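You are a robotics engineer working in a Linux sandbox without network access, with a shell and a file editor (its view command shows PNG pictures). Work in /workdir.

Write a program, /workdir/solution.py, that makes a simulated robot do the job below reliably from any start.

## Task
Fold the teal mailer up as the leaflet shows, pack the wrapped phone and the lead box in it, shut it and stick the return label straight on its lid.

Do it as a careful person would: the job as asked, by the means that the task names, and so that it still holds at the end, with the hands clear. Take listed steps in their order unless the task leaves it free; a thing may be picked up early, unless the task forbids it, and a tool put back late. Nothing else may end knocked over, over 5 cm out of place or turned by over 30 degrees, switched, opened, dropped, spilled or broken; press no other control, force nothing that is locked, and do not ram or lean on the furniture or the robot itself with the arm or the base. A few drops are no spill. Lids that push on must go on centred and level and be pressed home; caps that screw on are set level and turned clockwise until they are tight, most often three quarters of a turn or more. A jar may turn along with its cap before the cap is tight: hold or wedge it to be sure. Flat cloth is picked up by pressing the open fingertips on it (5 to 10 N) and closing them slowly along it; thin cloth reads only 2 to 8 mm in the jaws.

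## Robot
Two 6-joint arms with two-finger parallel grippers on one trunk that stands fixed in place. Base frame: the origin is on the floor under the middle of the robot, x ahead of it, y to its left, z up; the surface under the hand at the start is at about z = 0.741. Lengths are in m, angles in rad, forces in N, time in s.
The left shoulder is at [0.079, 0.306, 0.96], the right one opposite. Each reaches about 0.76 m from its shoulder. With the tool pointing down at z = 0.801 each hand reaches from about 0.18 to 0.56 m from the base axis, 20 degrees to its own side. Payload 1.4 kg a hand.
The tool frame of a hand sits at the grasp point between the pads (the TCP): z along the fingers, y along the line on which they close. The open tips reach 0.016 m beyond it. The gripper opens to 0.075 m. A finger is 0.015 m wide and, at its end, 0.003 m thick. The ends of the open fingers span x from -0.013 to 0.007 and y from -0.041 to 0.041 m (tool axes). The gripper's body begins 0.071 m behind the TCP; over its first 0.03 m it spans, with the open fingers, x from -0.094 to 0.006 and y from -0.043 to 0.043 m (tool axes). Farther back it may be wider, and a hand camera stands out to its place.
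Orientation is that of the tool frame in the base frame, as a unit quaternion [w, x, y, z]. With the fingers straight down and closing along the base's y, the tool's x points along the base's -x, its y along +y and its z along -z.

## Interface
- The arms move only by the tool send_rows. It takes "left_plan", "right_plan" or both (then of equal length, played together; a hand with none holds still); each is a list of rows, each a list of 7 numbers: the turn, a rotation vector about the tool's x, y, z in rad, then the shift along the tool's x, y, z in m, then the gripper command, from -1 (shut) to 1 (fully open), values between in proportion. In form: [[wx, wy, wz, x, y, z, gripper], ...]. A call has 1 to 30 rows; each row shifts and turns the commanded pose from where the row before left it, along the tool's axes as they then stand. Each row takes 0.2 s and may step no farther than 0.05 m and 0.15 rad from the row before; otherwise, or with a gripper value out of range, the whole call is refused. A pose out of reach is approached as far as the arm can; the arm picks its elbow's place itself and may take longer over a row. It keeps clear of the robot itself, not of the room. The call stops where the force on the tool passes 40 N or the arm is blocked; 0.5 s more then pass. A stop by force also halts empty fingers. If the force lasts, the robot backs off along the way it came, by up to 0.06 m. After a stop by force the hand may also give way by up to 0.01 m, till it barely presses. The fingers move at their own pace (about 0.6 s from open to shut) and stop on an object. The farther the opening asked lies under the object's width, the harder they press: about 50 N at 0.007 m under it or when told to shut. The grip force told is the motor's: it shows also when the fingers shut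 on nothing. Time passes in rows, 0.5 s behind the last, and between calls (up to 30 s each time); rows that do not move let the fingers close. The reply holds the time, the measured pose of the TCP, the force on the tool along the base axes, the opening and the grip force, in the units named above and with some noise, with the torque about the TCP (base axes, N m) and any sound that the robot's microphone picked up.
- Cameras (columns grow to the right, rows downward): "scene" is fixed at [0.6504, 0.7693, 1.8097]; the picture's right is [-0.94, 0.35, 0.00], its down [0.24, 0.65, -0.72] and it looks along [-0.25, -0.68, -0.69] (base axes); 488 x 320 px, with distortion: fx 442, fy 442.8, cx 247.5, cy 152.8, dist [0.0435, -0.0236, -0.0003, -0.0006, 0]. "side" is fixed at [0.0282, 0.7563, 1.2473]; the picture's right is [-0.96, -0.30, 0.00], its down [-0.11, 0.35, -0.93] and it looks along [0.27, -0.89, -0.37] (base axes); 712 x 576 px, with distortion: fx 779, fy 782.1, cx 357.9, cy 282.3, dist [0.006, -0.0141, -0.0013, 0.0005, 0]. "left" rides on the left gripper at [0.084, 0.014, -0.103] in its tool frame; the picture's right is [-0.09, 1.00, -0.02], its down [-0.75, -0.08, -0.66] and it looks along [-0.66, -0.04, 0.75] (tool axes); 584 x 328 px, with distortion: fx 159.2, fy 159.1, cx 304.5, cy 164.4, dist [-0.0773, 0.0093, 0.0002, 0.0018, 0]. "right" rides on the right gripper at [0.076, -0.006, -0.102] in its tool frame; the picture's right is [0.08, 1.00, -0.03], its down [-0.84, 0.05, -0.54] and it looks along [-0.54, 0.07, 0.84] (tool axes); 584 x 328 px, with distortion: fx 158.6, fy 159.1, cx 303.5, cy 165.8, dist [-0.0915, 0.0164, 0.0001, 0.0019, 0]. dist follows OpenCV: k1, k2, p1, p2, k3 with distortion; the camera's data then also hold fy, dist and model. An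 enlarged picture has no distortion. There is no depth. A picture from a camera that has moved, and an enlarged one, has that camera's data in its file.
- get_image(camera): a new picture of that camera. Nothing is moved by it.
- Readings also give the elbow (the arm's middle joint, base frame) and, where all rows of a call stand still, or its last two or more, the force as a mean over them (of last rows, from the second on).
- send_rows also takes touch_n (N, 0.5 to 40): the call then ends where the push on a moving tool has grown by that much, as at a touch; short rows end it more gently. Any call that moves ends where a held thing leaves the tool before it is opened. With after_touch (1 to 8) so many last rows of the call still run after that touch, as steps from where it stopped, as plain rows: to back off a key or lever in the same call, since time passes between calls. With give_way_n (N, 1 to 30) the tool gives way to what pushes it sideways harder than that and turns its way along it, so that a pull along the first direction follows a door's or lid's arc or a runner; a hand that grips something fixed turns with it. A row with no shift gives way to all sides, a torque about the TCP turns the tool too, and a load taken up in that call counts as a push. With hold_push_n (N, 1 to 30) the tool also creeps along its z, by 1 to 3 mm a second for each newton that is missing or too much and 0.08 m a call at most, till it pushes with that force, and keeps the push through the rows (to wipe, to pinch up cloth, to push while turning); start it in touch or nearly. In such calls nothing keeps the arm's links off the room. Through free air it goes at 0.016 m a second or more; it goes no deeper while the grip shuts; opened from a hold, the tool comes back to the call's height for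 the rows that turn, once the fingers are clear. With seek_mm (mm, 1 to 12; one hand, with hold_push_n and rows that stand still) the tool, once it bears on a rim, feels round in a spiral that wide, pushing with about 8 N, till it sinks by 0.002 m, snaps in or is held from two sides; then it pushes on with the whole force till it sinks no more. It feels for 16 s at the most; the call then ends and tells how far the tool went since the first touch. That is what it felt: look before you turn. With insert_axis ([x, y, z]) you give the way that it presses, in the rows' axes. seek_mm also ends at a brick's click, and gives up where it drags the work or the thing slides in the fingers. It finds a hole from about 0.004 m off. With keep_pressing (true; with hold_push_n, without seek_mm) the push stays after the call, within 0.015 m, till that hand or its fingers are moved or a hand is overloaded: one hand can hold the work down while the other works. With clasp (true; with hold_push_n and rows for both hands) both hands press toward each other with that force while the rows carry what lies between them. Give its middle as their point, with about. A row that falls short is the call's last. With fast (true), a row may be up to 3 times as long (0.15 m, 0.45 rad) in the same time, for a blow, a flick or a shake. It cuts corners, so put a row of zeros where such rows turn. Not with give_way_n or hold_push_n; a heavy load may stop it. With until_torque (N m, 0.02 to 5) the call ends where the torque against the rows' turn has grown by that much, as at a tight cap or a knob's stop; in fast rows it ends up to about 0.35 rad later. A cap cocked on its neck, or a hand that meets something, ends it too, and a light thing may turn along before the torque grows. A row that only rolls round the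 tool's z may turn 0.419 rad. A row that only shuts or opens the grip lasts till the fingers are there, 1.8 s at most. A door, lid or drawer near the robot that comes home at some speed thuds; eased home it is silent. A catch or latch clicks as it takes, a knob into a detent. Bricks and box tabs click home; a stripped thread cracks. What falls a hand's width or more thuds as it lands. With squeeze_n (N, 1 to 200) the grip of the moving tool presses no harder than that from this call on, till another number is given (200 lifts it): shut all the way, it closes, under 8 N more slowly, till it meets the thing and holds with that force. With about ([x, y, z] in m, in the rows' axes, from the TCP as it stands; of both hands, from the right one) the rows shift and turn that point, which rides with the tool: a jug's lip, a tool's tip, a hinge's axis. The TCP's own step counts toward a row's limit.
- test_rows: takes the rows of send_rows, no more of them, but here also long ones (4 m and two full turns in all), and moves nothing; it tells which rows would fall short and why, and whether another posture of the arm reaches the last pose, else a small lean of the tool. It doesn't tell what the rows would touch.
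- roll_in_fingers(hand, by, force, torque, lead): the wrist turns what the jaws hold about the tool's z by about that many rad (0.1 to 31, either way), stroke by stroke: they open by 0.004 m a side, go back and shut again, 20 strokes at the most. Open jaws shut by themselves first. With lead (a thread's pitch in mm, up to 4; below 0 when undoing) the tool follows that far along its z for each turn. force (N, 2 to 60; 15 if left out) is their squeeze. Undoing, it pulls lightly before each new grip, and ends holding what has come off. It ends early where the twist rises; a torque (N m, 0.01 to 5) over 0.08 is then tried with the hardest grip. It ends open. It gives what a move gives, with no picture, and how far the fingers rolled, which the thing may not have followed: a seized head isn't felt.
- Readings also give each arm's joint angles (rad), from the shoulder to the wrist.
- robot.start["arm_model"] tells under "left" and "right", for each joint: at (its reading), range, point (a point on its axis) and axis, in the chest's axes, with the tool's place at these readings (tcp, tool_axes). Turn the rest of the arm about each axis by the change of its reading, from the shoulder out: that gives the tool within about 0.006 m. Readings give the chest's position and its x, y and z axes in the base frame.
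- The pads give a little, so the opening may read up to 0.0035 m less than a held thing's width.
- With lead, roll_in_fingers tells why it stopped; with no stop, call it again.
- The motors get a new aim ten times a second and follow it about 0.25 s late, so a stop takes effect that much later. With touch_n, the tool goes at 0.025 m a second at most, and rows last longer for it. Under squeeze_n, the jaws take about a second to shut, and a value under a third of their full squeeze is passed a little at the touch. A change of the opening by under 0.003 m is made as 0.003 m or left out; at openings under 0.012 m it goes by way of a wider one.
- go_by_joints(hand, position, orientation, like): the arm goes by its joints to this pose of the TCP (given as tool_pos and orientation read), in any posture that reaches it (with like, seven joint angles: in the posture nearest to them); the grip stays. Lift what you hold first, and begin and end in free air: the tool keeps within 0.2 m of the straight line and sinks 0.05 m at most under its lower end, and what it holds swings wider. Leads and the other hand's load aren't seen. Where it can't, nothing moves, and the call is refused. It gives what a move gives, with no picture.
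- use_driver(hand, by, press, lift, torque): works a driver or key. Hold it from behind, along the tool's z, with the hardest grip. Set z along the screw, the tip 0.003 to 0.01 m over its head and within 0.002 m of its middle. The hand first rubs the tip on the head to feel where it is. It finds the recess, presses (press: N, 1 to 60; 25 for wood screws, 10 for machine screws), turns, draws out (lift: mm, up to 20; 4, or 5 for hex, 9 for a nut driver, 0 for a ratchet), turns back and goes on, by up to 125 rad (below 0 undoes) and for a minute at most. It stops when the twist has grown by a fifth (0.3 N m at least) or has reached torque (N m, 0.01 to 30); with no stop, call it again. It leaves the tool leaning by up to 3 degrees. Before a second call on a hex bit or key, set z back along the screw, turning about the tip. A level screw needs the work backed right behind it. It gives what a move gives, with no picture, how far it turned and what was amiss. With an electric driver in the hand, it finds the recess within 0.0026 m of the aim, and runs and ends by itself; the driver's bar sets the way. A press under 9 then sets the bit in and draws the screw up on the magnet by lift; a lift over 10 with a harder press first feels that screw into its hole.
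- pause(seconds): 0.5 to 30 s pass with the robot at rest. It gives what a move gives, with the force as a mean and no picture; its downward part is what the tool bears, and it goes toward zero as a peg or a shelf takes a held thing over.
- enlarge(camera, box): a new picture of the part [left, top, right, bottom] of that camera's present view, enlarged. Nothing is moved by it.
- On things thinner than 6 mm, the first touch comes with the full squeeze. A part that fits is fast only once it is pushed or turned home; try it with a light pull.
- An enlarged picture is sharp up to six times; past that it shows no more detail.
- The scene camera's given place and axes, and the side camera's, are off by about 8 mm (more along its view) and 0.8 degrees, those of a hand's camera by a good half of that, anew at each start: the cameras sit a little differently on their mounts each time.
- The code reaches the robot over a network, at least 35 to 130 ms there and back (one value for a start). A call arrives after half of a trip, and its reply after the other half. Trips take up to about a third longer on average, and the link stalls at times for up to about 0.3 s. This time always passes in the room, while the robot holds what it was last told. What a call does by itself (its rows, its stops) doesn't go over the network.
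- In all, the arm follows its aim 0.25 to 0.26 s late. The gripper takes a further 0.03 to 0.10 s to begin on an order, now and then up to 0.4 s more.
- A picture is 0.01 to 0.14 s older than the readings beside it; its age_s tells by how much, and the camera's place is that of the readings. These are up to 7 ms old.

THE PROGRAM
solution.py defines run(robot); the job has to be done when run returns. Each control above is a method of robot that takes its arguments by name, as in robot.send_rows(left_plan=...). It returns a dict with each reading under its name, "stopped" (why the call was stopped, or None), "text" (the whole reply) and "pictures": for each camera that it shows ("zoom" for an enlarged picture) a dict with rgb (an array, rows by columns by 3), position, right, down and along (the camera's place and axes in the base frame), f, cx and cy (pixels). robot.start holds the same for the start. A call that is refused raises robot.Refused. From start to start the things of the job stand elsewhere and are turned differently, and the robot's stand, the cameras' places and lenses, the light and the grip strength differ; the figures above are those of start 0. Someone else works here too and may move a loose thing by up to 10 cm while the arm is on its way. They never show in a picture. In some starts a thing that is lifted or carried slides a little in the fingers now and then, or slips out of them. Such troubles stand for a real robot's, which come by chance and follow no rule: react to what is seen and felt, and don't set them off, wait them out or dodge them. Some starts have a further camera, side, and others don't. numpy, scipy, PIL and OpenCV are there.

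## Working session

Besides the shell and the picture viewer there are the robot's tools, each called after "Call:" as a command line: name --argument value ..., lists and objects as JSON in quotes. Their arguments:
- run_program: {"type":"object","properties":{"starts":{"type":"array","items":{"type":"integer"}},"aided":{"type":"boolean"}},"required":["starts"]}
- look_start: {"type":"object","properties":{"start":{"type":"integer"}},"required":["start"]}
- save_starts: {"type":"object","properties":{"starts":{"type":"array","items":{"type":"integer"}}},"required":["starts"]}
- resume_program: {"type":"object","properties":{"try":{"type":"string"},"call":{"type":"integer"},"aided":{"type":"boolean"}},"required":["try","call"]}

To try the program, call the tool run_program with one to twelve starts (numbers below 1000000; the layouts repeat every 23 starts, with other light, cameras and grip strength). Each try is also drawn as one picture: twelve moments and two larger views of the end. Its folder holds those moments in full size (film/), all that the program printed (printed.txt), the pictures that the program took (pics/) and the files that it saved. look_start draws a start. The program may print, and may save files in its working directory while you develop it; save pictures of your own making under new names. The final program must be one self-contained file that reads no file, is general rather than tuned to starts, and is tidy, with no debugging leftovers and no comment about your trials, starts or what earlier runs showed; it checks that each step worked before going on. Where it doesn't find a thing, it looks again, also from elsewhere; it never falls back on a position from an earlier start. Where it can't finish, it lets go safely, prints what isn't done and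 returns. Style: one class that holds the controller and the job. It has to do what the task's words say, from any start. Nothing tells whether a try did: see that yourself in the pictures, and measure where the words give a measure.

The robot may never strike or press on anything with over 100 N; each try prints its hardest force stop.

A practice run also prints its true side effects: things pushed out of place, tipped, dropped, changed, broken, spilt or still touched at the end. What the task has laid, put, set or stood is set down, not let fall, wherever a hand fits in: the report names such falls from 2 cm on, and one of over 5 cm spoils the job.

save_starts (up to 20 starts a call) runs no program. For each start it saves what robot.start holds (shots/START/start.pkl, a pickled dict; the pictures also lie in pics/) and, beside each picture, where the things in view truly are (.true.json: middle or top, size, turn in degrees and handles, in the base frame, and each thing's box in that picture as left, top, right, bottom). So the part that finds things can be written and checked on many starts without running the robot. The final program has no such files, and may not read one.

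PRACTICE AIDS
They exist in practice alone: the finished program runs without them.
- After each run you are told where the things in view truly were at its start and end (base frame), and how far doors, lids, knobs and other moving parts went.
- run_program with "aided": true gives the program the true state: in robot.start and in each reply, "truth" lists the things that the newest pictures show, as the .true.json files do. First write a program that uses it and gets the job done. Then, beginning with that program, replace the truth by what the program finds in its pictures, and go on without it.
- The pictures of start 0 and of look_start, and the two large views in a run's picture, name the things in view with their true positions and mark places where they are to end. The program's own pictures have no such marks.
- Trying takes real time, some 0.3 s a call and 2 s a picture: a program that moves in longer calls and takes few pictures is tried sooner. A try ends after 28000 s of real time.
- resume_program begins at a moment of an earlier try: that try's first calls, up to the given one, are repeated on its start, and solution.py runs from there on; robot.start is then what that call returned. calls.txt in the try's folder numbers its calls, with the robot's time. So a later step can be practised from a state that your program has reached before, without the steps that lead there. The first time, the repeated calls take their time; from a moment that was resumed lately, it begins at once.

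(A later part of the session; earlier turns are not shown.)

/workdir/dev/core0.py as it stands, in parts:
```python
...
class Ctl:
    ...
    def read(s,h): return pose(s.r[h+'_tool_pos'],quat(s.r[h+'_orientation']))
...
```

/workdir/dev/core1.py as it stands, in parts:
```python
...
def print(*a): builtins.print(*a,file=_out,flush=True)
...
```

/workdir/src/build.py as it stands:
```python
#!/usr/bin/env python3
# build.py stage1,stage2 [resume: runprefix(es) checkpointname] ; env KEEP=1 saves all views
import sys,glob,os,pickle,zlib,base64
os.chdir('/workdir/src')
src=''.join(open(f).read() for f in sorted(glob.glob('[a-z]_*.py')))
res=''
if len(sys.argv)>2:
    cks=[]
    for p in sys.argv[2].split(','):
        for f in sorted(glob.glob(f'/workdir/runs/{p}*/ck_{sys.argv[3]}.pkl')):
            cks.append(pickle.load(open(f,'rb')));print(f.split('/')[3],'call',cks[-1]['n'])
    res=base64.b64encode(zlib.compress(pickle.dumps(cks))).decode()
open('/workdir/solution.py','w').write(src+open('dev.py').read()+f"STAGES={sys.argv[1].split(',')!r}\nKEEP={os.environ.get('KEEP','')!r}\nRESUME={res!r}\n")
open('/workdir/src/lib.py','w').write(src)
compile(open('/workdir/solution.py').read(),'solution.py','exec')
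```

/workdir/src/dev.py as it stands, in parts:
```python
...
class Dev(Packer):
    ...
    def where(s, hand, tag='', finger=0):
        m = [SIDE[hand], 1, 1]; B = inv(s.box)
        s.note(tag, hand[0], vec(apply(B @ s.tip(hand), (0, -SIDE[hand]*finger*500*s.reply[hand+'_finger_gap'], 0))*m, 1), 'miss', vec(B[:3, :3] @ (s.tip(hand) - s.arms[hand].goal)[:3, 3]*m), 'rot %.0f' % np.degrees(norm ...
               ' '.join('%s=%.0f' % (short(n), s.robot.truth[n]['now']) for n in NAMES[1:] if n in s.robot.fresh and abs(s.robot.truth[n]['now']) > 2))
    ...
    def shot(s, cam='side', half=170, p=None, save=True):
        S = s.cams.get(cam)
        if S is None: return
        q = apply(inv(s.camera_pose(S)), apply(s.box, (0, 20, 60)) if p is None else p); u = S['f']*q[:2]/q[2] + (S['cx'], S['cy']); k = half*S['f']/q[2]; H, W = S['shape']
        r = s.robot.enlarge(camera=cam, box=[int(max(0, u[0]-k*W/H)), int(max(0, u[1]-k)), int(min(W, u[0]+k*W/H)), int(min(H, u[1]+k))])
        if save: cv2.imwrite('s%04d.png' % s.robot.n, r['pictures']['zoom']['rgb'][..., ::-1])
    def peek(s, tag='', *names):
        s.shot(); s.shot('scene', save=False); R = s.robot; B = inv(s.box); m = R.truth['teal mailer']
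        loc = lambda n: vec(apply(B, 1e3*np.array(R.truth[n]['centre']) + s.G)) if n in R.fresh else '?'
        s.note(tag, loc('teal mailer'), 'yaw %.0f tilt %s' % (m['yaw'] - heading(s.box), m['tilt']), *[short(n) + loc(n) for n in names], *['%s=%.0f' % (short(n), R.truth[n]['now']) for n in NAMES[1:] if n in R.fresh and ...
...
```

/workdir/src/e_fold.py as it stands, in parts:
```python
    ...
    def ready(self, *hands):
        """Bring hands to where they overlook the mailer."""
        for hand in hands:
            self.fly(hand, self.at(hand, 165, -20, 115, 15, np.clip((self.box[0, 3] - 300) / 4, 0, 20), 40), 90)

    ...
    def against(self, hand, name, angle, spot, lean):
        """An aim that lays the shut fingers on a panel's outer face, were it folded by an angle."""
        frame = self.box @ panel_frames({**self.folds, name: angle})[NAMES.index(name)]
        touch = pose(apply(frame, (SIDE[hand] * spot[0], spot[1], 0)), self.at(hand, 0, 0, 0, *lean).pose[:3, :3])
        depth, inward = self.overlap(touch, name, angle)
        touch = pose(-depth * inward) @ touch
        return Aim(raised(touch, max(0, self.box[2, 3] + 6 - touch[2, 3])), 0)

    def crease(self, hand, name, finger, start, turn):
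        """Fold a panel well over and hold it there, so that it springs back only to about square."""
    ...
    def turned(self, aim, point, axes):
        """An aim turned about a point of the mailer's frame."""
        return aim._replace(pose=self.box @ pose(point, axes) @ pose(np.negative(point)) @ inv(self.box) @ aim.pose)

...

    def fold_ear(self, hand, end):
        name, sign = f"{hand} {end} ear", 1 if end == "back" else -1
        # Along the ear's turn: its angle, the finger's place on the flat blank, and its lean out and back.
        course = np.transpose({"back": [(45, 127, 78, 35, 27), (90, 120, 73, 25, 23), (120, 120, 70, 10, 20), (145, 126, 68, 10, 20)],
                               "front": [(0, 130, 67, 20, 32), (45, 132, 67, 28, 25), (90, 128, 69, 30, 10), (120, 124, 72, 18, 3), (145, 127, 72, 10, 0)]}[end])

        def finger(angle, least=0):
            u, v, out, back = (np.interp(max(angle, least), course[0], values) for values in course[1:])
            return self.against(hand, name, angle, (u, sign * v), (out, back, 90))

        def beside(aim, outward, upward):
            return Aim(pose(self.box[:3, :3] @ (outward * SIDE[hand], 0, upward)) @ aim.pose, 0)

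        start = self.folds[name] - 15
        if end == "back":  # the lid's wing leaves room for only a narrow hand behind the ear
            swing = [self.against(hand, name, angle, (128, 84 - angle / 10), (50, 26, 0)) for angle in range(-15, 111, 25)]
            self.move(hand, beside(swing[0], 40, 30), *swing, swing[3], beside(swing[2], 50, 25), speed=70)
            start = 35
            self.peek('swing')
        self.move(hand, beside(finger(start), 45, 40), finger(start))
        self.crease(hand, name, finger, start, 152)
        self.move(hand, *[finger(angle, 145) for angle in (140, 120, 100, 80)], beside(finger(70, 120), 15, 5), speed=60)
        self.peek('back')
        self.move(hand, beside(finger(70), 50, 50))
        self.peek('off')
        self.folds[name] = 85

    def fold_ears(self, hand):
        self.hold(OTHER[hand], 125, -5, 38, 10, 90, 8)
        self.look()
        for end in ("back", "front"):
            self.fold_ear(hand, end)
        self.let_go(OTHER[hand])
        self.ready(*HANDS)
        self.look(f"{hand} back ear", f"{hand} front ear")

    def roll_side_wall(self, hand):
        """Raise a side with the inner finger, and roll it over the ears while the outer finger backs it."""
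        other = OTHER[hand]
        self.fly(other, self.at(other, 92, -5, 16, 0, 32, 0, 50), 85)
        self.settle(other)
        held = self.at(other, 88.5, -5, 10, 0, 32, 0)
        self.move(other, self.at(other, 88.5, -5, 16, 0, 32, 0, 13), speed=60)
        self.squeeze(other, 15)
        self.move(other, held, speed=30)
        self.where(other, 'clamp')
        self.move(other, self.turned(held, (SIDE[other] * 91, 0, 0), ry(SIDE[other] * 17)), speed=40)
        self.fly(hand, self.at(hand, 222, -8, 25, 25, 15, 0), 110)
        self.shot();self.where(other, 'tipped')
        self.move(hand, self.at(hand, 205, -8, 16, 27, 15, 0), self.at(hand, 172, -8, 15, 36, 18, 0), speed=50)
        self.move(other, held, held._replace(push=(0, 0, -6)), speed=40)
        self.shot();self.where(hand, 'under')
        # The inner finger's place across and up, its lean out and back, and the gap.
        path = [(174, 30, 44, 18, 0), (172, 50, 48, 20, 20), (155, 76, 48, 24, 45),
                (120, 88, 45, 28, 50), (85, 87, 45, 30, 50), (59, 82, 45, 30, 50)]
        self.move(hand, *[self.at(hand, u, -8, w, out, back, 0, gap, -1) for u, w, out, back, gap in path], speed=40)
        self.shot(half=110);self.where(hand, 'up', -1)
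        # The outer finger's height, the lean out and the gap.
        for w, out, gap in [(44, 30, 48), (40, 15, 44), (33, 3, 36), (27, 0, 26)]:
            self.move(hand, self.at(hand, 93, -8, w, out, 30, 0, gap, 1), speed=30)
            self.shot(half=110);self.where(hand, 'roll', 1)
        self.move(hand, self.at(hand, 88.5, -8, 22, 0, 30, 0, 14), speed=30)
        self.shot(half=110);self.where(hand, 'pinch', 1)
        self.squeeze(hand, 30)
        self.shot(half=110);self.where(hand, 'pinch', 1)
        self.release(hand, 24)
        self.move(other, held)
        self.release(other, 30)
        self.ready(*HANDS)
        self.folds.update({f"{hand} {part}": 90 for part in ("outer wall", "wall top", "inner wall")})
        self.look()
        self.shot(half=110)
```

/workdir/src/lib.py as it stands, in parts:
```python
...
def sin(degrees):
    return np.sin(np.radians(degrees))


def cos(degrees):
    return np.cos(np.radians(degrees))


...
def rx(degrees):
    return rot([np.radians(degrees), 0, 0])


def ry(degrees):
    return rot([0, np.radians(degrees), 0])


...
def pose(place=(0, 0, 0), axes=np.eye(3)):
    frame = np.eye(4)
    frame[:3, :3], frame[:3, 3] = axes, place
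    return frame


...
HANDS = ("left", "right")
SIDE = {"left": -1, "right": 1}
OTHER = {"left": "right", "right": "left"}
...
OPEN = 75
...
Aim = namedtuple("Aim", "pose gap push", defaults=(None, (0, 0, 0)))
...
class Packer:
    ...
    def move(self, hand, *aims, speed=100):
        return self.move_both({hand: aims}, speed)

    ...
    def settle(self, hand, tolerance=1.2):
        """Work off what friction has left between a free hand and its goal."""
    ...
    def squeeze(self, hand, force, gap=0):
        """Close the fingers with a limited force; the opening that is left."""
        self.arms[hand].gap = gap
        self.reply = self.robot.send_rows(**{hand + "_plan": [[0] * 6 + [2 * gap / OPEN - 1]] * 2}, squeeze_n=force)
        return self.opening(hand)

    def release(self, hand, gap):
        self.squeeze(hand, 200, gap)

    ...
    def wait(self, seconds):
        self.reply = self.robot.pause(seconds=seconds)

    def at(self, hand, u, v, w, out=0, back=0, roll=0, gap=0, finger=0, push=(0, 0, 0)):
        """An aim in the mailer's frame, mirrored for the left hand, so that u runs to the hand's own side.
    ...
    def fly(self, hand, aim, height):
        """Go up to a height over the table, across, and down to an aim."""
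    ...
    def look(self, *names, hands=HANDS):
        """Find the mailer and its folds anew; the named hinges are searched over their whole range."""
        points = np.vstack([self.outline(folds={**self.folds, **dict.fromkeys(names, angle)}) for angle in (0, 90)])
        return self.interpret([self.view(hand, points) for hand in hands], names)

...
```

View /workdir/view/a.png

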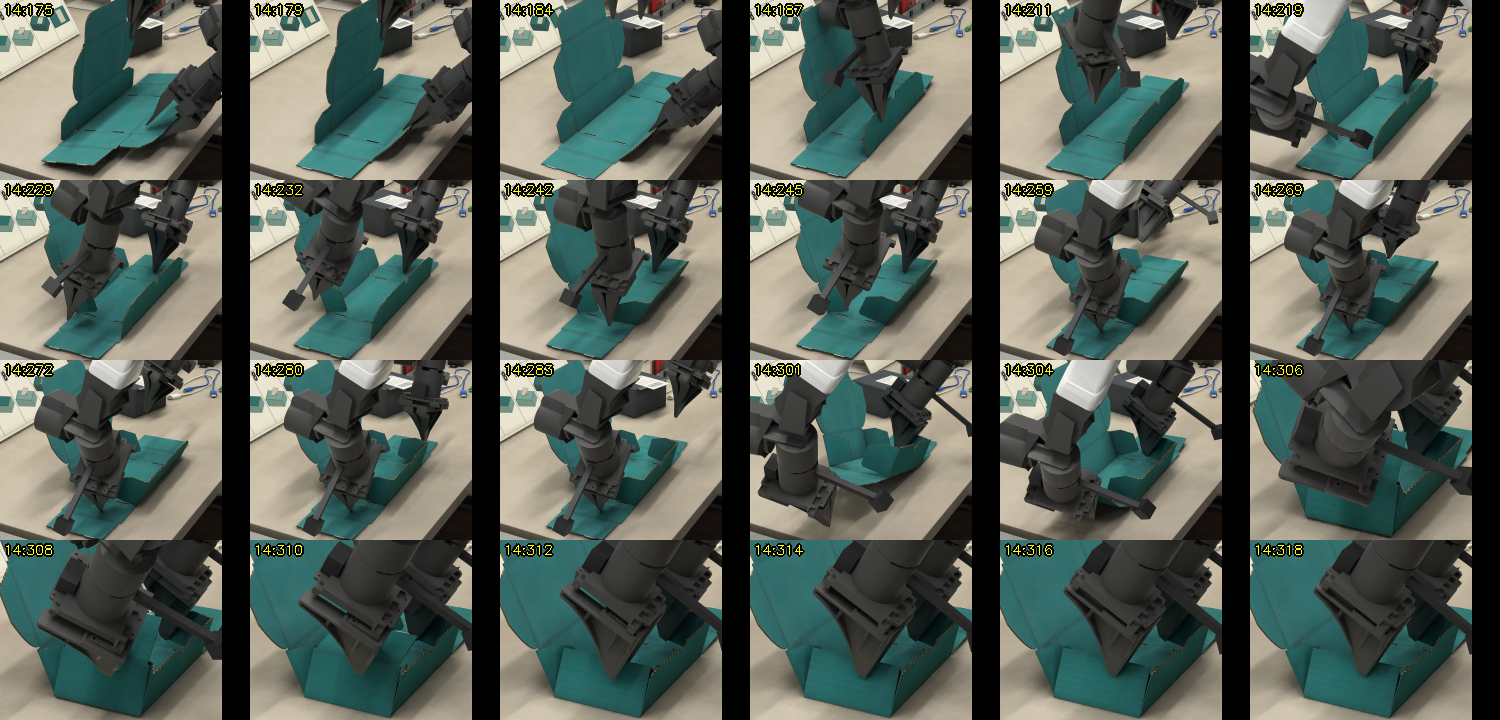

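```bash
cd /workdir/src; python3 - <<'E'
s=open('e_fold.py').read()
import re
s=re.sub(r"        self\.peek\('(down|pinch|free|105)'.*\n","",s)
a=s.index("    def fold_ear(");b=s.index("    def fold_ears(")
s=s[:a]+'''    def fold_ear(self, hand, end, turn=132):
        """Sweep an ear inward, low down and with the very fingertips, so that its wall stays up."""
        name, sign = f"{hand} {end} ear", 1 if end == "back" else -1
        # Along the ear's turn: its angle, the finger's place on the flat blank, and its lean out and back.
        course = np.transpose({"back": [(-15, 129, 82, 50, 26), (50, 129, 70, 50, 26), (90, 129, 68, 48, 28), (140, 129, 67, 32, 42)],
                               "front": [(-15, 131, 72, 48, 24), (50, 130, 68, 52, 20), (90, 129, 68, 55, 12), (140, 129, 67, 57, 5)]}[end])

        def finger(angle):
            u, v, out, back = (np.interp(angle, course[0], values) for values in course[1:])
            return self.against(hand, name, angle, (u, sign * v), (out, back, 0))

        def beside(aim, outward, upward):
            return Aim(pose(self.box[:3, :3] @ (outward * SIDE[hand], 0, upward)) @ aim.pose, 0)

        start = self.folds[name] - 15
        self.move(hand, beside(finger(start), 35, 40), finger(start))
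        self.crease(hand, name, finger, start, turn)
        self.move(hand, *[finger(angle) for angle in np.linspace(turn, 60, 5)[1:]], speed=60)
        self.move(hand, beside(finger(60), 45, 40))
        self.folds[name] = 0.57 * turn

'''+s[b:]
a=s.index("        self.fly(hand, self.at(hand, 222");b=s.index("        self.squeeze(hand, 30)")
s=s[:a]+'''        self.fly(hand, self.at(hand, 222, -8, 30, 35, 15, 0), 110)
        self.move(hand, self.at(hand, 188, -8, 18, 45, 15, 0), speed=50)
        self.peek('tipped', f'{hand} inner wall');self.where(hand, 'tipped')
        self.move(other, held, self.turned(held, (SIDE[other] * 91, 0, 0), ry(SIDE[hand] * 4))._replace(push=(0, 0, -6)), speed=40)
        self.shot();self.where(hand, 'under')

        def straddle(outer, bend, out, back):
            """The inner finger on the inner wall, at these folds, and the outer finger behind the outer wall."""
            u = 91 + 58 * cos(outer) + 40 * cos(outer + bend) - 6 * sin(bend / 2) ** 2
            w = 58 * sin(outer) + 40 * sin(outer + bend)
            return self.at(hand, u, -8, w, out, back, 0, np.clip((94 - u) / cos(out), 14 * (bend > 20), OPEN), -1)

        for stretch in ([(25, 12, 48, 16), (40, 12, 48, 18), (55, 12, 48, 20), (70, 12, 46, 23), (85, 12, 44, 26), (97, 15, 42, 28)],
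                        [(100, 35, 38, 30), (100, 55, 34, 30), (98, 75, 30, 30)], [(89, 90, 28, 30)], [(89, 112, 22, 30), (89, 135, 15, 30)],
                        [(90, 155, 7, 30)], [(90, 172, 0, 30)]):
            self.move(hand, *[straddle(*state) for state in stretch], speed=35)
            self.shot(half=110);self.where(hand, str(stretch[-1][:2]), -1)
'''+s[b:]
s=s.replace('''        self.fly(other, self.at(other, 92, -5, 16, 0, 32, 0, 50), 85)
        self.settle(other)
        held = self.at(other, 88.5, -5, 10, 0, 32, 0)
        self.move(other, self.at(other, 88.5, -5, 16, 0, 32, 0, 13), speed=60)
        self.squeeze(other, 15)
        self.move(other, held, speed=30)
''','''        held = self.at(other, 88.5, -3, 9, 0, 32, 0)
        self.fly(other, self.at(other, 94, -3, 11, 0, 32, 0, 50), 85)
        self.move(other, held._replace(gap=13), speed=60)
        self.settle(other)
        self.squeeze(other, 25)
''')
open('e_fold.py','w').write(s)
E
./build.py el,er,sl 052_start14 raise_front_wall
/workdir/dev/T <<'E' | tail -62
j=dry('043_start14','d1',432,64,-92,bw=79,fw=82,lW=15)
j.fold_ears('left')
j.lim=0
j.fold_ears('right');j.lim=8
print('side');j.roll_side_wall('left')
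E
```

```text
052_start14 call 212
  r [125  -5   2] table22 f/row-0 
  l [121  94  19] -15 f/lbe0 [136.  98.]
  l [131  73  19] 6 f/lbe1 [140.  90.]
  l [109  23  20] 69 f/lbe2 [133.  68.]
  l [77 20 19] 111 table29 f/lbe1 [135.  66.]
  l [64 27 17] 132 table20 f/lbe2 [126.  72.]
  l [74 21 19] 114 table28 f/lbe1 [135.  65.]
  l [88 18 19] 96 f/lbe2 [134.  66.]
  l [125 -85  12] -15 f/lfe0 [139.  87.]
  l [131 -63  14] 6 f/lfe1 [138.  79.]
  l [129 -45  15] 27 f/lfe0 [137.  75.]
  l [120 -30  16] 48 f/lfe1 [135.  70.]
  l [ 92 -18  18] 90 table31 f/lfe1 [123.  70.]
  l [ 78 -18  17] 111 table30 f/lfe1 b/lW7 [124.  70.]
  l [ 66 -24  16] 132 table28 f/lfe2 f/lbe1 b/lW-1 [126.  70.]
  l [ 77 -19  17] 114 table30 f/lfe1 b/lW5 [125.  70.]
  l [ 88 -17  17] 96 table31 f/lfe1 [124.  70.]
  l [ 99 -19  17] 78 f/lfe1 [135.  70.]
  r [125  -5   2] table22 f/row-0 
  l [125  -5   2] table22 f/low-1 
  r [77 20 19] 111 table29 [135.  66.]
  r [64 27 17] 132 table20 [126.  72.]
  r [74 21 19] 114 table28 [135.  65.]
  r [125 -85  12] -15 f/rfe-0 [139.  87.]
  r [ 92 -18  18] 90 table31 [123.  70.]
  r [ 78 -18  17] 111 table30 [124.  70.]
  r [ 66 -24  16] 132 table28 [126.  70.]
  r [ 77 -19  17] 114 table30 [125.  70.]
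  r [ 88 -17  17] 96 table31 [124.  70.]
  l [125  -5   2] table22 f/low-1 
side
  r [91 -3  9] f/rfe-2 
  r [88 -3  9] f/rfe-9 f/rbe4 
  l [73 -8 69] f/lfe3 
  l [69 -8 57] f/lfe2 
  l [68 -8 47] f/lfe4 
  l [72 -8 47] f/lfe3 
  l [72 -8 35] f/lfe4 
  l [87 -8 18] f/lfe4 
  r [88 -3  9] f/rfe-9 f/rbe4 
```

```bash
cd /workdir/src; sed -i 's/(90, 129, 68, 55, 12), (140, 129, 67, 57, 5)/(90, 129, 68, 53, 16), (140, 129, 67, 52, 15)/; s/(140, 129, 67, 32, 42)/(140, 129, 67, 30, 38)/' e_fold.py; ./build.py el,er,sl 052_start14 raise_front_wall
```

```text
052_start14 call 212
```

Call:
resume_program --try "052_start14" --call 212 --aided true

```text
start 14: the program ran to its end; ended at 477 s after 85 calls; force stops 0; side effects: mailer left side is still touched; mailer left inner is still touched; picture: runs/053_start14/film.png
truly, at the start (base frame, m): teal mailer middle [0.36, -0.04, 0.737], turned -100.0 degrees; wrapped phone middle [0.601, 0.161, 0.744], turned -140.0 degrees; teal mailer inside top [0.364, -0.041, 0.738], turned -100.0 degrees; lead box middle [0.392, 0.243, 0.745], turned -154.0 degrees; return label middle [0.521, -0.296, 0.811], turned -110.0 degrees; teal mailer left front ear middle [0.297, 0.085, 0.737], turned to -0.0 degrees (shut 90.0, open 0.0); teal mailer right outer wall middle [0.339, -0.159, 0.737], turned to -0.0 degrees (shut 90.0, open 0.0); teal mailer right front ear middle [0.258, -0.137, 0.737], turned to -0.0 degrees (shut 90.0, open 0.0); teal mailer left wall top middle [0.386, 0.109, 0.737], turned to 0.0 degrees (shut 90.0, open 0.0); teal mailer right wall top middle [0.334, -0.189, 0.737], turned to 0.0 degrees (shut 90.0, open 0.0); teal mailer left outer wall middle [0.381, 0.078, 0.737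], turned to -0.0 degrees (shut 90.0, open 0.0); teal mailer left inner wall middle [0.391, 0.139, 0.737], turned to 0.0 degrees (shut 90.0, open 0.0); teal mailer front wall middle [0.277, -0.026, 0.737], turned to 0.0 degrees (shut 90.0, open 0.0); teal mailer right inner wall middle [0.329, -0.22, 0.737], turned to 0.0 degrees (shut 90.0, open 0.0); teal mailer right back ear middle [0.423, -0.166, 0.737], turned to 0.0 degrees (shut 90.0, open 0.0); teal mailer back wall middle [0.444, -0.055, 0.737], turned to -0.0 degrees (shut 90.0, open 0.0)
truly, at the end (base frame, m): teal mailer middle [0.359, 0.179, 0.816], turned -129.0 degrees; wrapped phone middle [0.397, 0.386, 0.744], turned -90.0 degrees; teal mailer inside top [0.363, 0.176, 0.817], turned -129.0 degrees; lead box middle [0.302, 0.378, 0.745], turned -90.0 degrees; return label middle [0.521, -0.296, 0.811], turned -110.0 degrees; teal mailer left wall top middle [0.417, 0.243, 0.879], turned to 51.3 degrees (shut 90.0, open 0.0); teal mailer left inner wall middle [0.415, 0.243, 0.852], turned to 126.6 degrees (shut 90.0, open 0.0); teal mailer left outer wall middle [0.418, 0.247, 0.849], turned to 90.4 degrees (shut 90.0, open 0.0); teal mailer left back ear middle [0.446, 0.221, 0.849], turned to 90.2 degrees (shut 90.0, open 0.0); teal mailer left front ear middle [0.389, 0.267, 0.852], turned to 89.9 degrees (shut 90.0, open 0.0); teal mailer left lid wing middle [0.5, 0.192, 0.921], turned to 20.0 degrees (shut 90.0, open 0.0); teal mailer back wall middle [0.409, 0.138, 0.84], turned to 77.6 degrees (shut 90.0, open 0.0); teal mailer front wall middle [0.314, 0.214, 0.849], turned to 81.5 degrees (shut 90.0, open 0.0); teal mailer right lid wing middle [0.379, 0.026, 0.905], turned to -19.1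 degrees (shut 90.0, open 0.0); teal mailer lid middle [0.439, 0.11, 0.912], turned to -20.6 degrees (shut 90.0, open 0.0); teal mailer right back ear middle [0.338, 0.05, 0.835], turned to -2.0 degrees (shut 90.0, open 0.0)
truly, parts that move: teal mailer left front ear turns from 90 (shut) to 0 (open) degrees: -0 at the start, -15 to 131.9 on the way, 89.9 at the end; teal mailer right outer wall turns from 90 (shut) to 0 (open) degrees: -0 at the start, -0 to 16.9 on the way, 3.7 at the end; teal mailer right front ear turns from 90 (shut) to 0 (open) degrees: -0 at the start, -15 to 133.2 on the way, 76.6 at the end; teal mailer left wall top turns from 90 (shut) to 0 (open) degrees: 0 at the start, 0 to 51.3 on the way, 51.3 at the end; teal mailer right wall top turns from 90 (shut) to 0 (open) degrees: 0 at the start, 0 to 6.4 on the way, 1.1 at the end; teal mailer left outer wall turns from 90 (shut) to 0 (open) degrees: -0 at the start, -0.1 to 91.9 on the way, 90.4 at the end; teal mailer left inner wall turns from 90 (shut) to 0 (open) degrees: 0 at the start, 0 to 126.6 on the way, 126.6 at the end; teal mailer front wall turns from 90 (shut) to 0 (open) degrees: 0 at the start, -2.7 to 145.2 on the way, 81.5 at the end
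```

```bash
cd /workdir; rm -f view/a.png; dev/L 90 5 290
```

```text
# 053_start14
[216 t347 c1] look 356 0.63 [434.  67.] -92.5 err [-0.  1.] -0.5 tilt 0 fw=81 bw=78 lW=14(15)
[219 t356 c1] left back ear aim 132 felt 126 true 122.6
[221 t357 c1] left back ear aim 139.8 felt 134 true 131.3
[223 t361 c1] over 132 l (63.4,27.7,13.9) miss (3,-2,-3) rot 1 F (0,2,-2) gap 0.0 fw=83 bw=75 lbe=131
[228 t372 c1] left front ear aim 132 felt 131 true 131.9
[230 t376 c1] over 132 l (67.6,-25.0,16.0) miss (1,-1,-0) rot 1 F (1,1,-2) gap 0.0 fw=78 lfe=132 lbe=75
[237 t387 c1] look 359 0.61 [433.  67.] -92.5 err [-1.  0.] 0.5 tilt 0 fw=71 bw=75 lfe=71(75) lbe=74(75) lW=19(20)
[238 t389 c1] == checkpoint el call 238
[242 t394 c1] look 249 0.51 [434.  67.] -92.9 err [-0.  1.] 0.1 tilt 0 fw=79 bw=74 lfe=90(75) lbe=81(75) lW=27(20)
[245 t402 c1] right back ear aim 132 felt 130 true 127.8
[247 t404 c1] right back ear aim 134.6 felt 132 true 130.7
[249 t407 c1] over 132 r (62.5,26.1,14.9) miss (0,-3,-4) rot 1 F (2,-2,1) gap 0.0 fw=78 bw=75 lfe=75 lbe=75 rbe=131
[254 t418 c2] right front ear aim 132 felt 129 true 129.0
[256 t420 c2] right front ear aim 135.9 felt 133 true 133.2
[258 t423 c2] over 132 r (64.1,-24.0,18.0) miss (0,2,1) rot 1 F (2,-2,2) gap 0.0 fw=79 lfe=75 lbe=75 rfe=133 rbe=75
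[265 t435 c2] look 375 0.60 [433.  66.] -92.6 err [-1.  1.] 0.4 tilt 0 fw=71 bw=75 lfe=82(75) lbe=74(75) lW=18(20) rfe=84(77) rbe=79(75)
[266 t436 c2] == checkpoint er call 266
[269 t442 c2] clamp r (87.5,-2.2,9.8) miss (-1,1,1) rot 0 F (1,-0,2) gap 0.8 fw=79 bw=75 lfe=75 lW=20 rfe=90 rbe=75
[274 t448 c2] tipped (4,-0,26) yaw 1 tilt 17 liw(-170,-2,80) fw=78 bw=75 rfe=89 rbe=75 row=17
[274 t448 c2] tipped l (187.7,-10.5,18.9) miss (-0,-2,1) rot 1 F (-1,-0,1) gap 0.0 fw=78 bw=75 rfe=89 rbe=75 row=17
[276 t451 c2] under l (187.8,-9.0,18.9) miss (-0,-1,1) rot 0 F (0,-1,1) gap 0.0 fw=81 lfe=75 lbe=75 low=14 lwt=8 liw=8 rfe=90 rbe=75 row=5
[278 t457 c2] (97, 15) l (69.6,-7.1,97.2) miss (1,1,3) rot 1 F (1,0,4) gap 33.8 lfe=92 lbe=93 lW=20 low=91 lwt=21 liw=14 rfe=90 rbe=75 row=5
[280 t459 c2] (98, 75) l (40.6,-5.2,66.2) miss (-0,3,4) rot 1 F (2,-2,2) gap 61.1 fw=81 lfe=98 lbe=99 low=92 lwt=48 liw=39 rfe=90 rbe=75 row=5
[282 t460 c2] (89, 90) l (48.1,-4.3,59.9) miss (-1,4,1) rot 1 F (-0,0,-1) gap 51.2 fw=81 lfe=97 lbe=98 low=92 lwt=44 liw=53 rfe=91 rbe=75 row=5
[284 t462 c2] (89, 135) l (56.0,-0.2,44.7) miss (-2,8,14) rot 2 F (3,-5,9) gap 36.7 fw=81 lfe=100 lbe=95 low=92 lwt=25 liw=98 rfe=91 rbe=75 row=5
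[286 t464 c2] (90, 155) l (64.1,-0.0,39.3) miss (-4,8,17) rot 2 F (4,-5,12) gap 27.3 fw=81 lfe=90 lbe=90 low=90 lwt=24 liw=112 rfe=92 rbe=75 row=5
[288 t466 c2] (90, 172) l (72.0,1.7,35.8) miss (-5,10,17) rot 2 F (2,-5,11) gap 18.5 fw=81 lfe=91 lbe=90 low=90 lwt=34 liw=119 rfe=92 rbe=75 row=5
[290 t467 c3] pinch l (90.6,2.1,35.6) miss (-5,10,17) rot 2 F (1,-4,11) gap 17.4 fw=81 lfe=91 lbe=90 low=90 lwt=35 liw=120 rfe=92 rbe=75 row=5
[297 t476 c3] look 37 0.05 [452.  60.] -89.8 err [  88. -117.] 39.2 tilt 4 fw=71(81) bw=84(78) l=0(-21) lfe=57(90) lbe=74(90) lW=27(20) low=86(90) lwt=91(51) liw=90(127) rfe=84 rbe=79(-2) rW=0(-19)
[297 t476 c3] FAILED RuntimeError('lost') [('sl', 1190), ('roll_side_wall', 1171), ('look', 687), ('interpret', 1237)]
```

View /workdir/view/a.png

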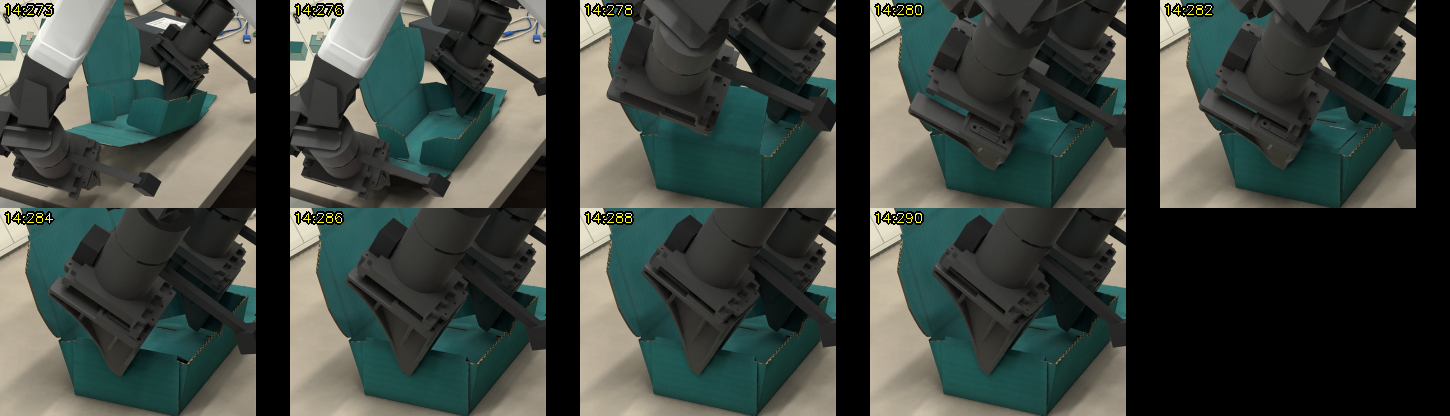

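```bash
cd /workdir/src; python3 - <<'E'
s=open('e_fold.py').read()
s=s.replace('''        held = self.at(other, 88.5, -3, 9, 0, 32, 0)
        self.fly(other, self.at(other, 94, -3, 11, 0, 32, 0, 50), 85)
        self.move(other, held._replace(gap=13), speed=60)
        self.settle(other)
        self.squeeze(other, 25)
''','''        held = self.at(other, 88.5, -8, 12, 0, 28, 0)
        self.fly(other, self.turned(self.at(other, 94, -8, 12, 0, 28, 0, 50), (0, -56, 0), rx(14)), 85)
        self.move(other, self.turned(held._replace(gap=13), (0, -56, 0), rx(14)), speed=60)
        self.squeeze(other, 25)
        self.move(other, held, speed=30)
''')
s=s.replace('''        self.peek('tipped', f'{hand} inner wall');self.where(hand, 'tipped')
''','').replace("self.shot();self.where(hand, 'under')","self.peek('under');self.where(other, 'under')")
s=s.replace('''        self.release(hand, 24)
        self.move(other, held)
''','''        self.peek('pinch');self.wait(1);self.where(hand, 'pinch', 1)
        self.move(hand, self.arms[hand].goal)
        self.release(hand, 40)
        self.fly(hand, self.at(hand, 100, -40, 100, 10, 30, 0, 60), 90)
        self.move(other, held)
''')
open('e_fold.py','w').write(s)
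E
./build.py sl,sr 053_start14 er
```

```text
053_start14 call 266
```

Call:
resume_program --try "053_start14" --call 266 --aided true

```text
start 14: the program ran to its end; ended at 482 s after 36 calls; force stops 0; side effects: none; picture: runs/054_start14/film.png
truly, at the start (base frame, m): teal mailer middle [0.36, -0.04, 0.737], turned -100.0 degrees; wrapped phone middle [0.601, 0.161, 0.744], turned -140.0 degrees; teal mailer inside top [0.364, -0.041, 0.738], turned -100.0 degrees; lead box middle [0.392, 0.243, 0.745], turned -154.0 degrees; return label middle [0.521, -0.296, 0.811], turned -110.0 degrees; teal mailer left front ear middle [0.297, 0.085, 0.737], turned to -0.0 degrees (shut 90.0, open 0.0); teal mailer right outer wall middle [0.339, -0.159, 0.737], turned to -0.0 degrees (shut 90.0, open 0.0); teal mailer right front ear middle [0.258, -0.137, 0.737], turned to -0.0 degrees (shut 90.0, open 0.0); teal mailer left wall top middle [0.386, 0.109, 0.737], turned to 0.0 degrees (shut 90.0, open 0.0); teal mailer right wall top middle [0.334, -0.189, 0.737], turned to 0.0 degrees (shut 90.0, open 0.0); teal mailer left outer wall middle [0.381, 0.078, 0.737], turned to -0.0 degrees (shut 90.0, open 0.0); teal mailer left inner wall middle [0.391, 0.139, 0.737], turned to 0.0 degrees (shut 90.0, open 0.0); teal mailer front wall middle [0.277, -0.026, 0.737], turned to 0.0 degrees (shut 90.0, open 0.0); teal mailer right inner wall middle [0.329, -0.22, 0.737], turned to 0.0 degrees (shut 90.0, open 0.0); teal mailer right back ear middle [0.423, -0.166, 0.737], turned to 0.0 degrees (shut 90.0, open 0.0); teal mailer back wall middle [0.444, -0.055, 0.737], turned to -0.0 degrees (shut 90.0, open 0.0)
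truly, at the end (base frame, m): teal mailer middle [0.424, 0.074, 0.737], turned -89.0 degrees; wrapped phone middle [0.397, 0.386, 0.744], turned -90.0 degrees; teal mailer inside top [0.428, 0.074, 0.738], turned -89.0 degrees; lead box middle [0.302, 0.378, 0.745], turned -90.0 degrees; return label middle [0.521, -0.296, 0.811], turned -110.0 degrees; teal mailer left lid wing middle [0.501, 0.178, 0.849], turned to 20.1 degrees (shut 90.0, open 0.0); teal mailer left inner wall middle [0.421, 0.252, 0.753], turned to 1.3 degrees (shut 90.0, open 0.0); teal mailer left front ear middle [0.384, 0.174, 0.766], turned to 59.9 degrees (shut 90.0, open 0.0); teal mailer right inner wall middle [0.427, -0.108, 0.745], turned to 1.1 degrees (shut 90.0, open 0.0); teal mailer right front ear middle [0.39, -0.021, 0.767], turned to 76.7 degrees (shut 90.0, open 0.0); teal mailer right wall top middle [0.427, -0.077, 0.741], turned to 1.1 degrees (shut 90.0, open 0.0); teal mailer left back ear middle [0.463, 0.169, 0.769], turned to 75.1 degrees (shut 90.0, open 0.0); teal mailer left wall top middle [0.421, 0.225, 0.738], turned to 27.7 degrees (shut 90.0, open 0.0); teal mailer left outer wall middle [0.422, 0.194, 0.737], turned to 0.0 degrees (shut 90.0, open 0.0); teal mailer right lid wing middle [0.512, -0.029, 0.847], turned to -0.7 degrees (shut 90.0, open 0.0); teal mailer right outer wall middle [0.426, -0.046, 0.739], turned to 4.3 degrees (shut 90.0, open 0.0)
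truly, parts that move: teal mailer left front ear turns from 90 (shut) to 0 (open) degrees: -0 at the start, -1.3 to 131.9 on the way, 59.9 at the end; teal mailer right outer wall turns from 90 (shut) to 0 (open) degrees: -0 at the start, -0 to 16.8 on the way, 4.3 at the end; teal mailer right front ear turns from 90 (shut) to 0 (open) degrees: -0 at the start, -1.3 to 133.2 on the way, 76.7 at the end; teal mailer left wall top turns from 90 (shut) to 0 (open) degrees: 0 at the start, 0 to 27.8 on the way, 27.7 at the end; teal mailer right wall top turns from 90 (shut) to 0 (open) degrees: 0 at the start, 0 to 1.1 on the way, 1.1 at the end; teal mailer left outer wall turns from 90 (shut) to 0 (open) degrees: -0 at the start, -0.2 to 0.6 on the way, 0 at the end; teal mailer left inner wall turns from 90 (shut) to 0 (open) degrees: 0 at the start, 0 to 15.1 on the way, 1.3 at the end; teal mailer front wall turns from 90 (shut) to 0 (open) degrees: 0 at the start, 0 to 91.9 on the way, 83.3 at the end
```

```bash
cd /workdir; rm -f view/a.png; dev/L 90 6 250
```

```text
# 054_start14
[270 t444 c1] clamp r (86.4,-7.5,13.1) miss (-2,0,1) rot 0 F (2,-2,2) gap 1.3 fw=92 bw=75 lfe=75 lW=20 rfe=90 rbe=75
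[276 t452 c1] under (-1,3,0) yaw -0 tilt 0 fw=92 lfe=75 lbe=75 lwt=24 liw=15 rfe=91 rbe=75 row=5
[276 t452 c1] under r (84.2,-7.1,12.5) miss (-3,1,1) rot 2 F (5,-3,8) gap 2.1 fw=92 lfe=75 lbe=75 lwt=24 liw=15 rfe=91 rbe=75 row=5
[278 t458 c1] (97, 15) l (68.2,-8.9,94.7) miss (-0,-1,0) rot 1 F (0,0,2) gap 34.1 fw=92 lfe=75 lbe=75 lW=20 lwt=28 rfe=91 rbe=75 row=5
[280 t461 c1] (98, 75) l (39.4,-0.1,71.7) miss (-2,9,9) rot 2 F (1,-2,3) gap 61.1 fw=92 lfe=75 lbe=75 lW=20 lwt=28 rfe=91 rbe=75 row=5
[282 t462 c1] (89, 90) l (44.8,-1.8,65.1) miss (-4,7,6) rot 2 F (-0,-1,0) gap 51.0 fw=92 lfe=75 lbe=75 lW=20 lwt=28 rfe=91 rbe=75 row=5
[284 t463 c1] (89, 135) l (52.4,4.8,43.3) miss (-6,13,13) rot 3 F (-1,-2,5) gap 37.4 fw=92 bw=75 lfe=75 lbe=75 lwt=28 rfe=91 rbe=75 row=5
[286 t465 c1] (90, 155) l (62.5,4.3,32.4) miss (-6,13,11) rot 3 F (0,-2,3) gap 25.2 fw=92 bw=75 lfe=75 lbe=75 lwt=28 rfe=91 rbe=75 row=5
[288 t466 c1] (90, 172) l (72.6,3.0,27.0) miss (-7,11,9) rot 3 F (1,-1,2) gap 14.3 fw=92 lfe=75 lbe=75 lwt=28 rfe=91 rbe=75 row=5
[290 t468 c1] pinch l (83.4,-3.1,22.9) miss (-3,5,4) rot 1 F (1,-1,1) gap 0.0 fw=92 lfe=75 lbe=75 lwt=28 rfe=91 rbe=75 row=5
[292 t468 c1] pinch (-2,4,0) yaw -0 tilt 0 fw=92 lfe=75 lbe=75 lwt=28 rfe=91 rbe=75 row=5
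[293 t470 c1] pinch l (83.4,-3.1,22.9) miss (-3,5,4) rot 1 F (-0,-1,1) gap 0.0 fw=92 lfe=75 lbe=75 lwt=28 rfe=91 rbe=75 row=5
[302 t481 c1] look 237 0.36 [429.  72.] -88.7 err [-0.  0.] 0.3 tilt 0 fw=77 bw=75 lfe=60(60) lbe=74(75) lW=18(20) low=83(0) lwt=83(28) liw=83(1) rfe=85(77) rbe=75 row=0(4)
[302 t481 c1] FAILED RuntimeError('lost') [('sl', 1192), ('roll_side_wall', 1173), ('look', 687), ('interpret', 1239)]
```

```bash
cd /workdir/runs; python3 - <<'E'
import numpy as np
np.set_printoptions(suppress=True,linewidth=200,precision=3)
for r,k in (('054_start14',(7,15)),('053_start14',(-10,-3))):
    a=np.loadtxt(r+'/lag.txt')[k[0]:k[1]]
    for x in a: print(int(x[0]),x[2:8],(1e3*(x[8:14]-x[2:8])).round(),x[14:20].round(1))
    print()
E
/workdir/dev/T <<'E'
j=job('053_start14','er');print(j.arms['left'].limits.round(2),j.arms['right'].limits.round(2))
E
```

```text
-1 [ 0.075  0.401  2.267 -0.138  0.93   0.364] [ 4. -3. -3. 14.  7.  1.] [ 1.  1.  1. -1.  1.  1.]
-1 [ 0.214  0.448  2.288 -0.213  1.194  0.364] [  2. -15. -10. -10.   2.  -4.] [ 1.  1. -1.  1.  1. -1.]
-1 [ 0.219  0.439  2.282 -0.185  1.224  0.346] [  4.  -4. -13. -12.  -8.   1.] [ 1.  -0.2 -1.   1.   1.  -1. ]
-1 [ 0.317  0.481  2.234 -0.118  1.462  0.299] [  2. -17. -14. -25.  -6.  -5.] [ 1.  1. -1.  1.  1. -1.]
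-1 [ 0.371  0.498  2.194 -0.053  1.604  0.276] [  6. -12. -16. -22.   2.  -4.] [ 1.  1. -1.  1.  1. -1.]
-1 [0.416 0.517 2.155 0.008 1.726 0.259] [  6.  -9. -13. -24.   0.  -2.] [ 1.  1. -1.  1.  1. -1.]
-1 [0.416 0.517 2.155 0.008 1.726 0.259] [  6.  -4. -13.   1.   5.  -6.] [ 1.  1. -1.  1.  1. -1.]
-1 [0.312 0.155 2.265 0.201 1.532 0.255] [ 2. -5. -1. 14. -1. -5.] [-1. -1.  1. -1. -1. -1.]

1 [0.754 0.765 1.725 0.308 1.972 0.733] [ -4.  -1.  -1.   6. -38.  -0.] [ 1.   1.  -1.   1.   1.   0.1]
-1 [ 0.075  0.401  2.267 -0.138  0.93   0.364] [-2. -8.  4. -5.  0.  4.] [ 1.  1.  1. -1.  1.  1.]
-1 [ 0.214  0.448  2.288 -0.213  1.194  0.364] [ 1. -8. -2. -3.  2.  1.] [ 1.  1. -1.  1.  1. -1.]
-1 [ 0.219  0.439  2.282 -0.185  1.224  0.346] [ -1.   4.  -6. -12.  -2.   3.] [ 1.  -0.2 -1.   1.   1.  -1. ]
-1 [ 0.317  0.481  2.234 -0.118  1.462  0.299] [ -6. -32.  -9.   5. -13.   3.] [ 1.  1. -1.  1.  1. -1.]
-1 [ 0.371  0.498  2.194 -0.053  1.604  0.276] [ -2. -41. -12.  16.  -7.  -0.] [ 1.  1. -1.  1.  1. -1.]
-1 [0.416 0.517 2.155 0.008 1.726 0.259] [  3. -37. -18.  16.   0.   5.] [ 1.  1. -1.  1.  1. -1.]

[[-2.6 -1.5  0.  -1.5  0.  -2.1]
 [ 3.   2.1  3.   1.5  3.1  2.1]] [[-2.6 -1.5  0.  -1.5  0.  -2.1]
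 [ 3.   2.1  3.   1.5  3.1  2.1]]
```

```bash
cd /workdir/src; python3 - <<'E'
s=open('e_fold.py').read()
a=s.index("    def roll_side_wall(")
s=s[:a]+'''    def roll_side_wall(self, hand):
        """Raise a side with the inner finger, and roll it over the ears while the outer finger backs it."""
        other = OTHER[hand]

        def clamp(slack=0, tip=0, gap=0, press=0):
            """The other hand on its front ear, with the front wall short of upright and the mailer tipped."""
            aim = self.turned(self.at(other, 88.5 + gap / 10, -8, 12, 0, 28, 0, gap, push=(0, 0, -press)), (0, -56, 0), rx(slack))
            return self.turned(aim, (SIDE[other] * 91, 0, 0), ry(SIDE[other] * tip))

        def straddle(outer, bend, out, back):
            """The inner finger on the inner wall, at these folds, and the outer finger behind the outer wall."""
            u = 91 + 58 * cos(outer) + 40 * cos(outer + bend) - 6 * sin(bend / 2) ** 2
            w = 58 * sin(outer) + 40 * sin(outer + bend)
            return self.at(hand, u, -8, w, out, back, 0, np.clip((95 - u) / cos(out), 14 * (bend > 20), OPEN), -1)

        slack = 0 if self.folds[f"{other} outer wall"] > 45 else 14
        self.fly(other, clamp(slack, gap=50), 85)
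        self.move(other, clamp(slack, gap=13), speed=60)
        self.squeeze(other, 25)
        self.where(other, 'clamp')
        self.move(other, clamp(slack, 17), speed=40)
        self.fly(hand, self.at(hand, 222, -8, 30, 35, 15, 0), 110)
        self.move(hand, self.at(hand, 188, -8, 18, 45, 15, 0), speed=50)
        self.move(other, clamp(slack), clamp(slack, -4), speed=40)
        self.peek('under');self.where(other, 'under')
        self.move(hand, *[straddle(outer, 14, 48, 12 + outer / 6) for outer in (25, 40, 55, 70, 82)], speed=35)
        self.move(other, clamp(0, -2), clamp(0, -2, press=6), speed=30)
        self.peek('upright');self.where(other, 'upright')
        for stretch in ([(97, 15, 42, 28), (98, 35, 38, 30), (98, 55, 34, 30), (96, 75, 30, 30), (89, 90, 28, 30)],
                        [(89, 112, 22, 30), (89, 135, 15, 30)], [(90, 155, 7, 30)], [(90, 172, 0, 30)]):
            self.move(hand, *[straddle(*state) for state in stretch], speed=35)
            self.shot(half=110);self.where(hand, str(stretch[-1][:2]), -1)
        self.squeeze(hand, 40)
        self.where(hand, 'pinch', 1)
        self.wait(1);self.peek('pinch');self.where(hand, 'pinch', 1)
        self.release(hand, 50)
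        self.fly(hand, self.at(hand, 100, -40, 100, 10, 30, 0, 60), 90)
        self.move(other, clamp())
        self.release(other, 30)
        self.fly(other, self.at(other, 100, -40, 100, 10, 30, 0, 30), 90)
        self.ready(*HANDS)
        self.folds.update({f"{hand} {part}": 90 for part in ("outer wall", "wall top", "inner wall", "front ear", "back ear")})
        self.peek('end')
        self.look()
'''
open('e_fold.py','w').write(s)
E
./build.py sl,sr 053_start14 er
```

```text
053_start14 call 266
```

Call:
resume_program --try "053_start14" --call 266 --aided true

```text
start 14: the program ran to its end; ended at 482 s after 36 calls; force stops 0; side effects: none; picture: runs/055_start14/film.png
truly, at the start (base frame, m): teal mailer middle [0.36, -0.04, 0.737], turned -100.0 degrees; wrapped phone middle [0.601, 0.161, 0.744], turned -140.0 degrees; teal mailer inside top [0.364, -0.041, 0.738], turned -100.0 degrees; lead box middle [0.392, 0.243, 0.745], turned -154.0 degrees; return label middle [0.521, -0.296, 0.811], turned -110.0 degrees; teal mailer left front ear middle [0.297, 0.085, 0.737], turned to -0.0 degrees (shut 90.0, open 0.0); teal mailer right outer wall middle [0.339, -0.159, 0.737], turned to -0.0 degrees (shut 90.0, open 0.0); teal mailer right front ear middle [0.258, -0.137, 0.737], turned to -0.0 degrees (shut 90.0, open 0.0); teal mailer left wall top middle [0.386, 0.109, 0.737], turned to 0.0 degrees (shut 90.0, open 0.0); teal mailer right wall top middle [0.334, -0.189, 0.737], turned to 0.0 degrees (shut 90.0, open 0.0); teal mailer left outer wall middle [0.381, 0.078, 0.737], turned to -0.0 degrees (shut 90.0, open 0.0); teal mailer left inner wall middle [0.391, 0.139, 0.737], turned to 0.0 degrees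 (shut 90.0, open 0.0); teal mailer front wall middle [0.277, -0.026, 0.737], turned to 0.0 degrees (shut 90.0, open 0.0); teal mailer right inner wall middle [0.329, -0.22, 0.737], turned to 0.0 degrees (shut 90.0, open 0.0); teal mailer right back ear middle [0.423, -0.166, 0.737], turned to 0.0 degrees (shut 90.0, open 0.0); teal mailer back wall middle [0.444, -0.055, 0.737], turned to -0.0 degrees (shut 90.0, open 0.0)
truly, at the end (base frame, m): teal mailer middle [0.424, 0.073, 0.737], turned -89.0 degrees; wrapped phone middle [0.397, 0.386, 0.744], turned -90.0 degrees; teal mailer inside top [0.428, 0.073, 0.738], turned -89.0 degrees; lead box middle [0.302, 0.378, 0.745], turned -90.0 degrees; return label middle [0.521, -0.296, 0.811], turned -110.0 degrees; teal mailer left inner wall middle [0.422, 0.177, 0.802], turned to 72.2 degrees (shut 90.0, open 0.0); teal mailer left wall top middle [0.422, 0.201, 0.784], turned to 24.4 degrees (shut 90.0, open 0.0); teal mailer left lid wing middle [0.501, 0.177, 0.849], turned to 20.1 degrees (shut 90.0, open 0.0); teal mailer left outer wall middle [0.422, 0.182, 0.759], turned to 51.0 degrees (shut 90.0, open 0.0); teal mailer right inner wall middle [0.428, -0.109, 0.745], turned to 1.1 degrees (shut 90.0, open 0.0); teal mailer right front ear middle [0.39, -0.022, 0.767], turned to 76.7 degrees (shut 90.0, open 0.0); teal mailer left front ear middle [0.388, 0.164, 0.767], turned to 81.8 degrees (shut 90.0, open 0.0); teal mailer right wall top middle [0.427, -0.078, 0.741], turned to 1.0 degrees (shut 90.0, open 0.0); teal mailer left back ear middle [0.463, 0.168, 0.769], turned to 75.4 degrees (shut 90.0, open 0.0); teal mailer right lid wing middle [0.512, -0.03, 0.847], turned to -0.7 degrees (shut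 90.0, open 0.0); teal mailer right outer wall middle [0.426, -0.047, 0.739], turned to 4.4 degrees (shut 90.0, open 0.0)
truly, parts that move: teal mailer left front ear turns from 90 (shut) to 0 (open) degrees: -0 at the start, -0 to 93.1 on the way, 81.8 at the end; teal mailer right outer wall turns from 90 (shut) to 0 (open) degrees: -0 at the start, -0 to 16.3 on the way, 4.4 at the end; teal mailer right front ear turns from 90 (shut) to 0 (open) degrees: -0 at the start, -0 to 89.9 on the way, 76.7 at the end; teal mailer left wall top turns from 90 (shut) to 0 (open) degrees: 0 at the start, 0 to 48.3 on the way, 24.4 at the end; teal mailer right wall top turns from 90 (shut) to 0 (open) degrees: 0 at the start, 0 to 1 on the way, 1 at the end; teal mailer left outer wall turns from 90 (shut) to 0 (open) degrees: -0 at the start, -0 to 90.5 on the way, 51 at the end; teal mailer left inner wall turns from 90 (shut) to 0 (open) degrees: 0 at the start, 0 to 129.1 on the way, 72.2 at the end; teal mailer front wall turns from 90 (shut) to 0 (open) degrees: 0 at the start, 0 to 91.9 on the way, 83 at the end
```

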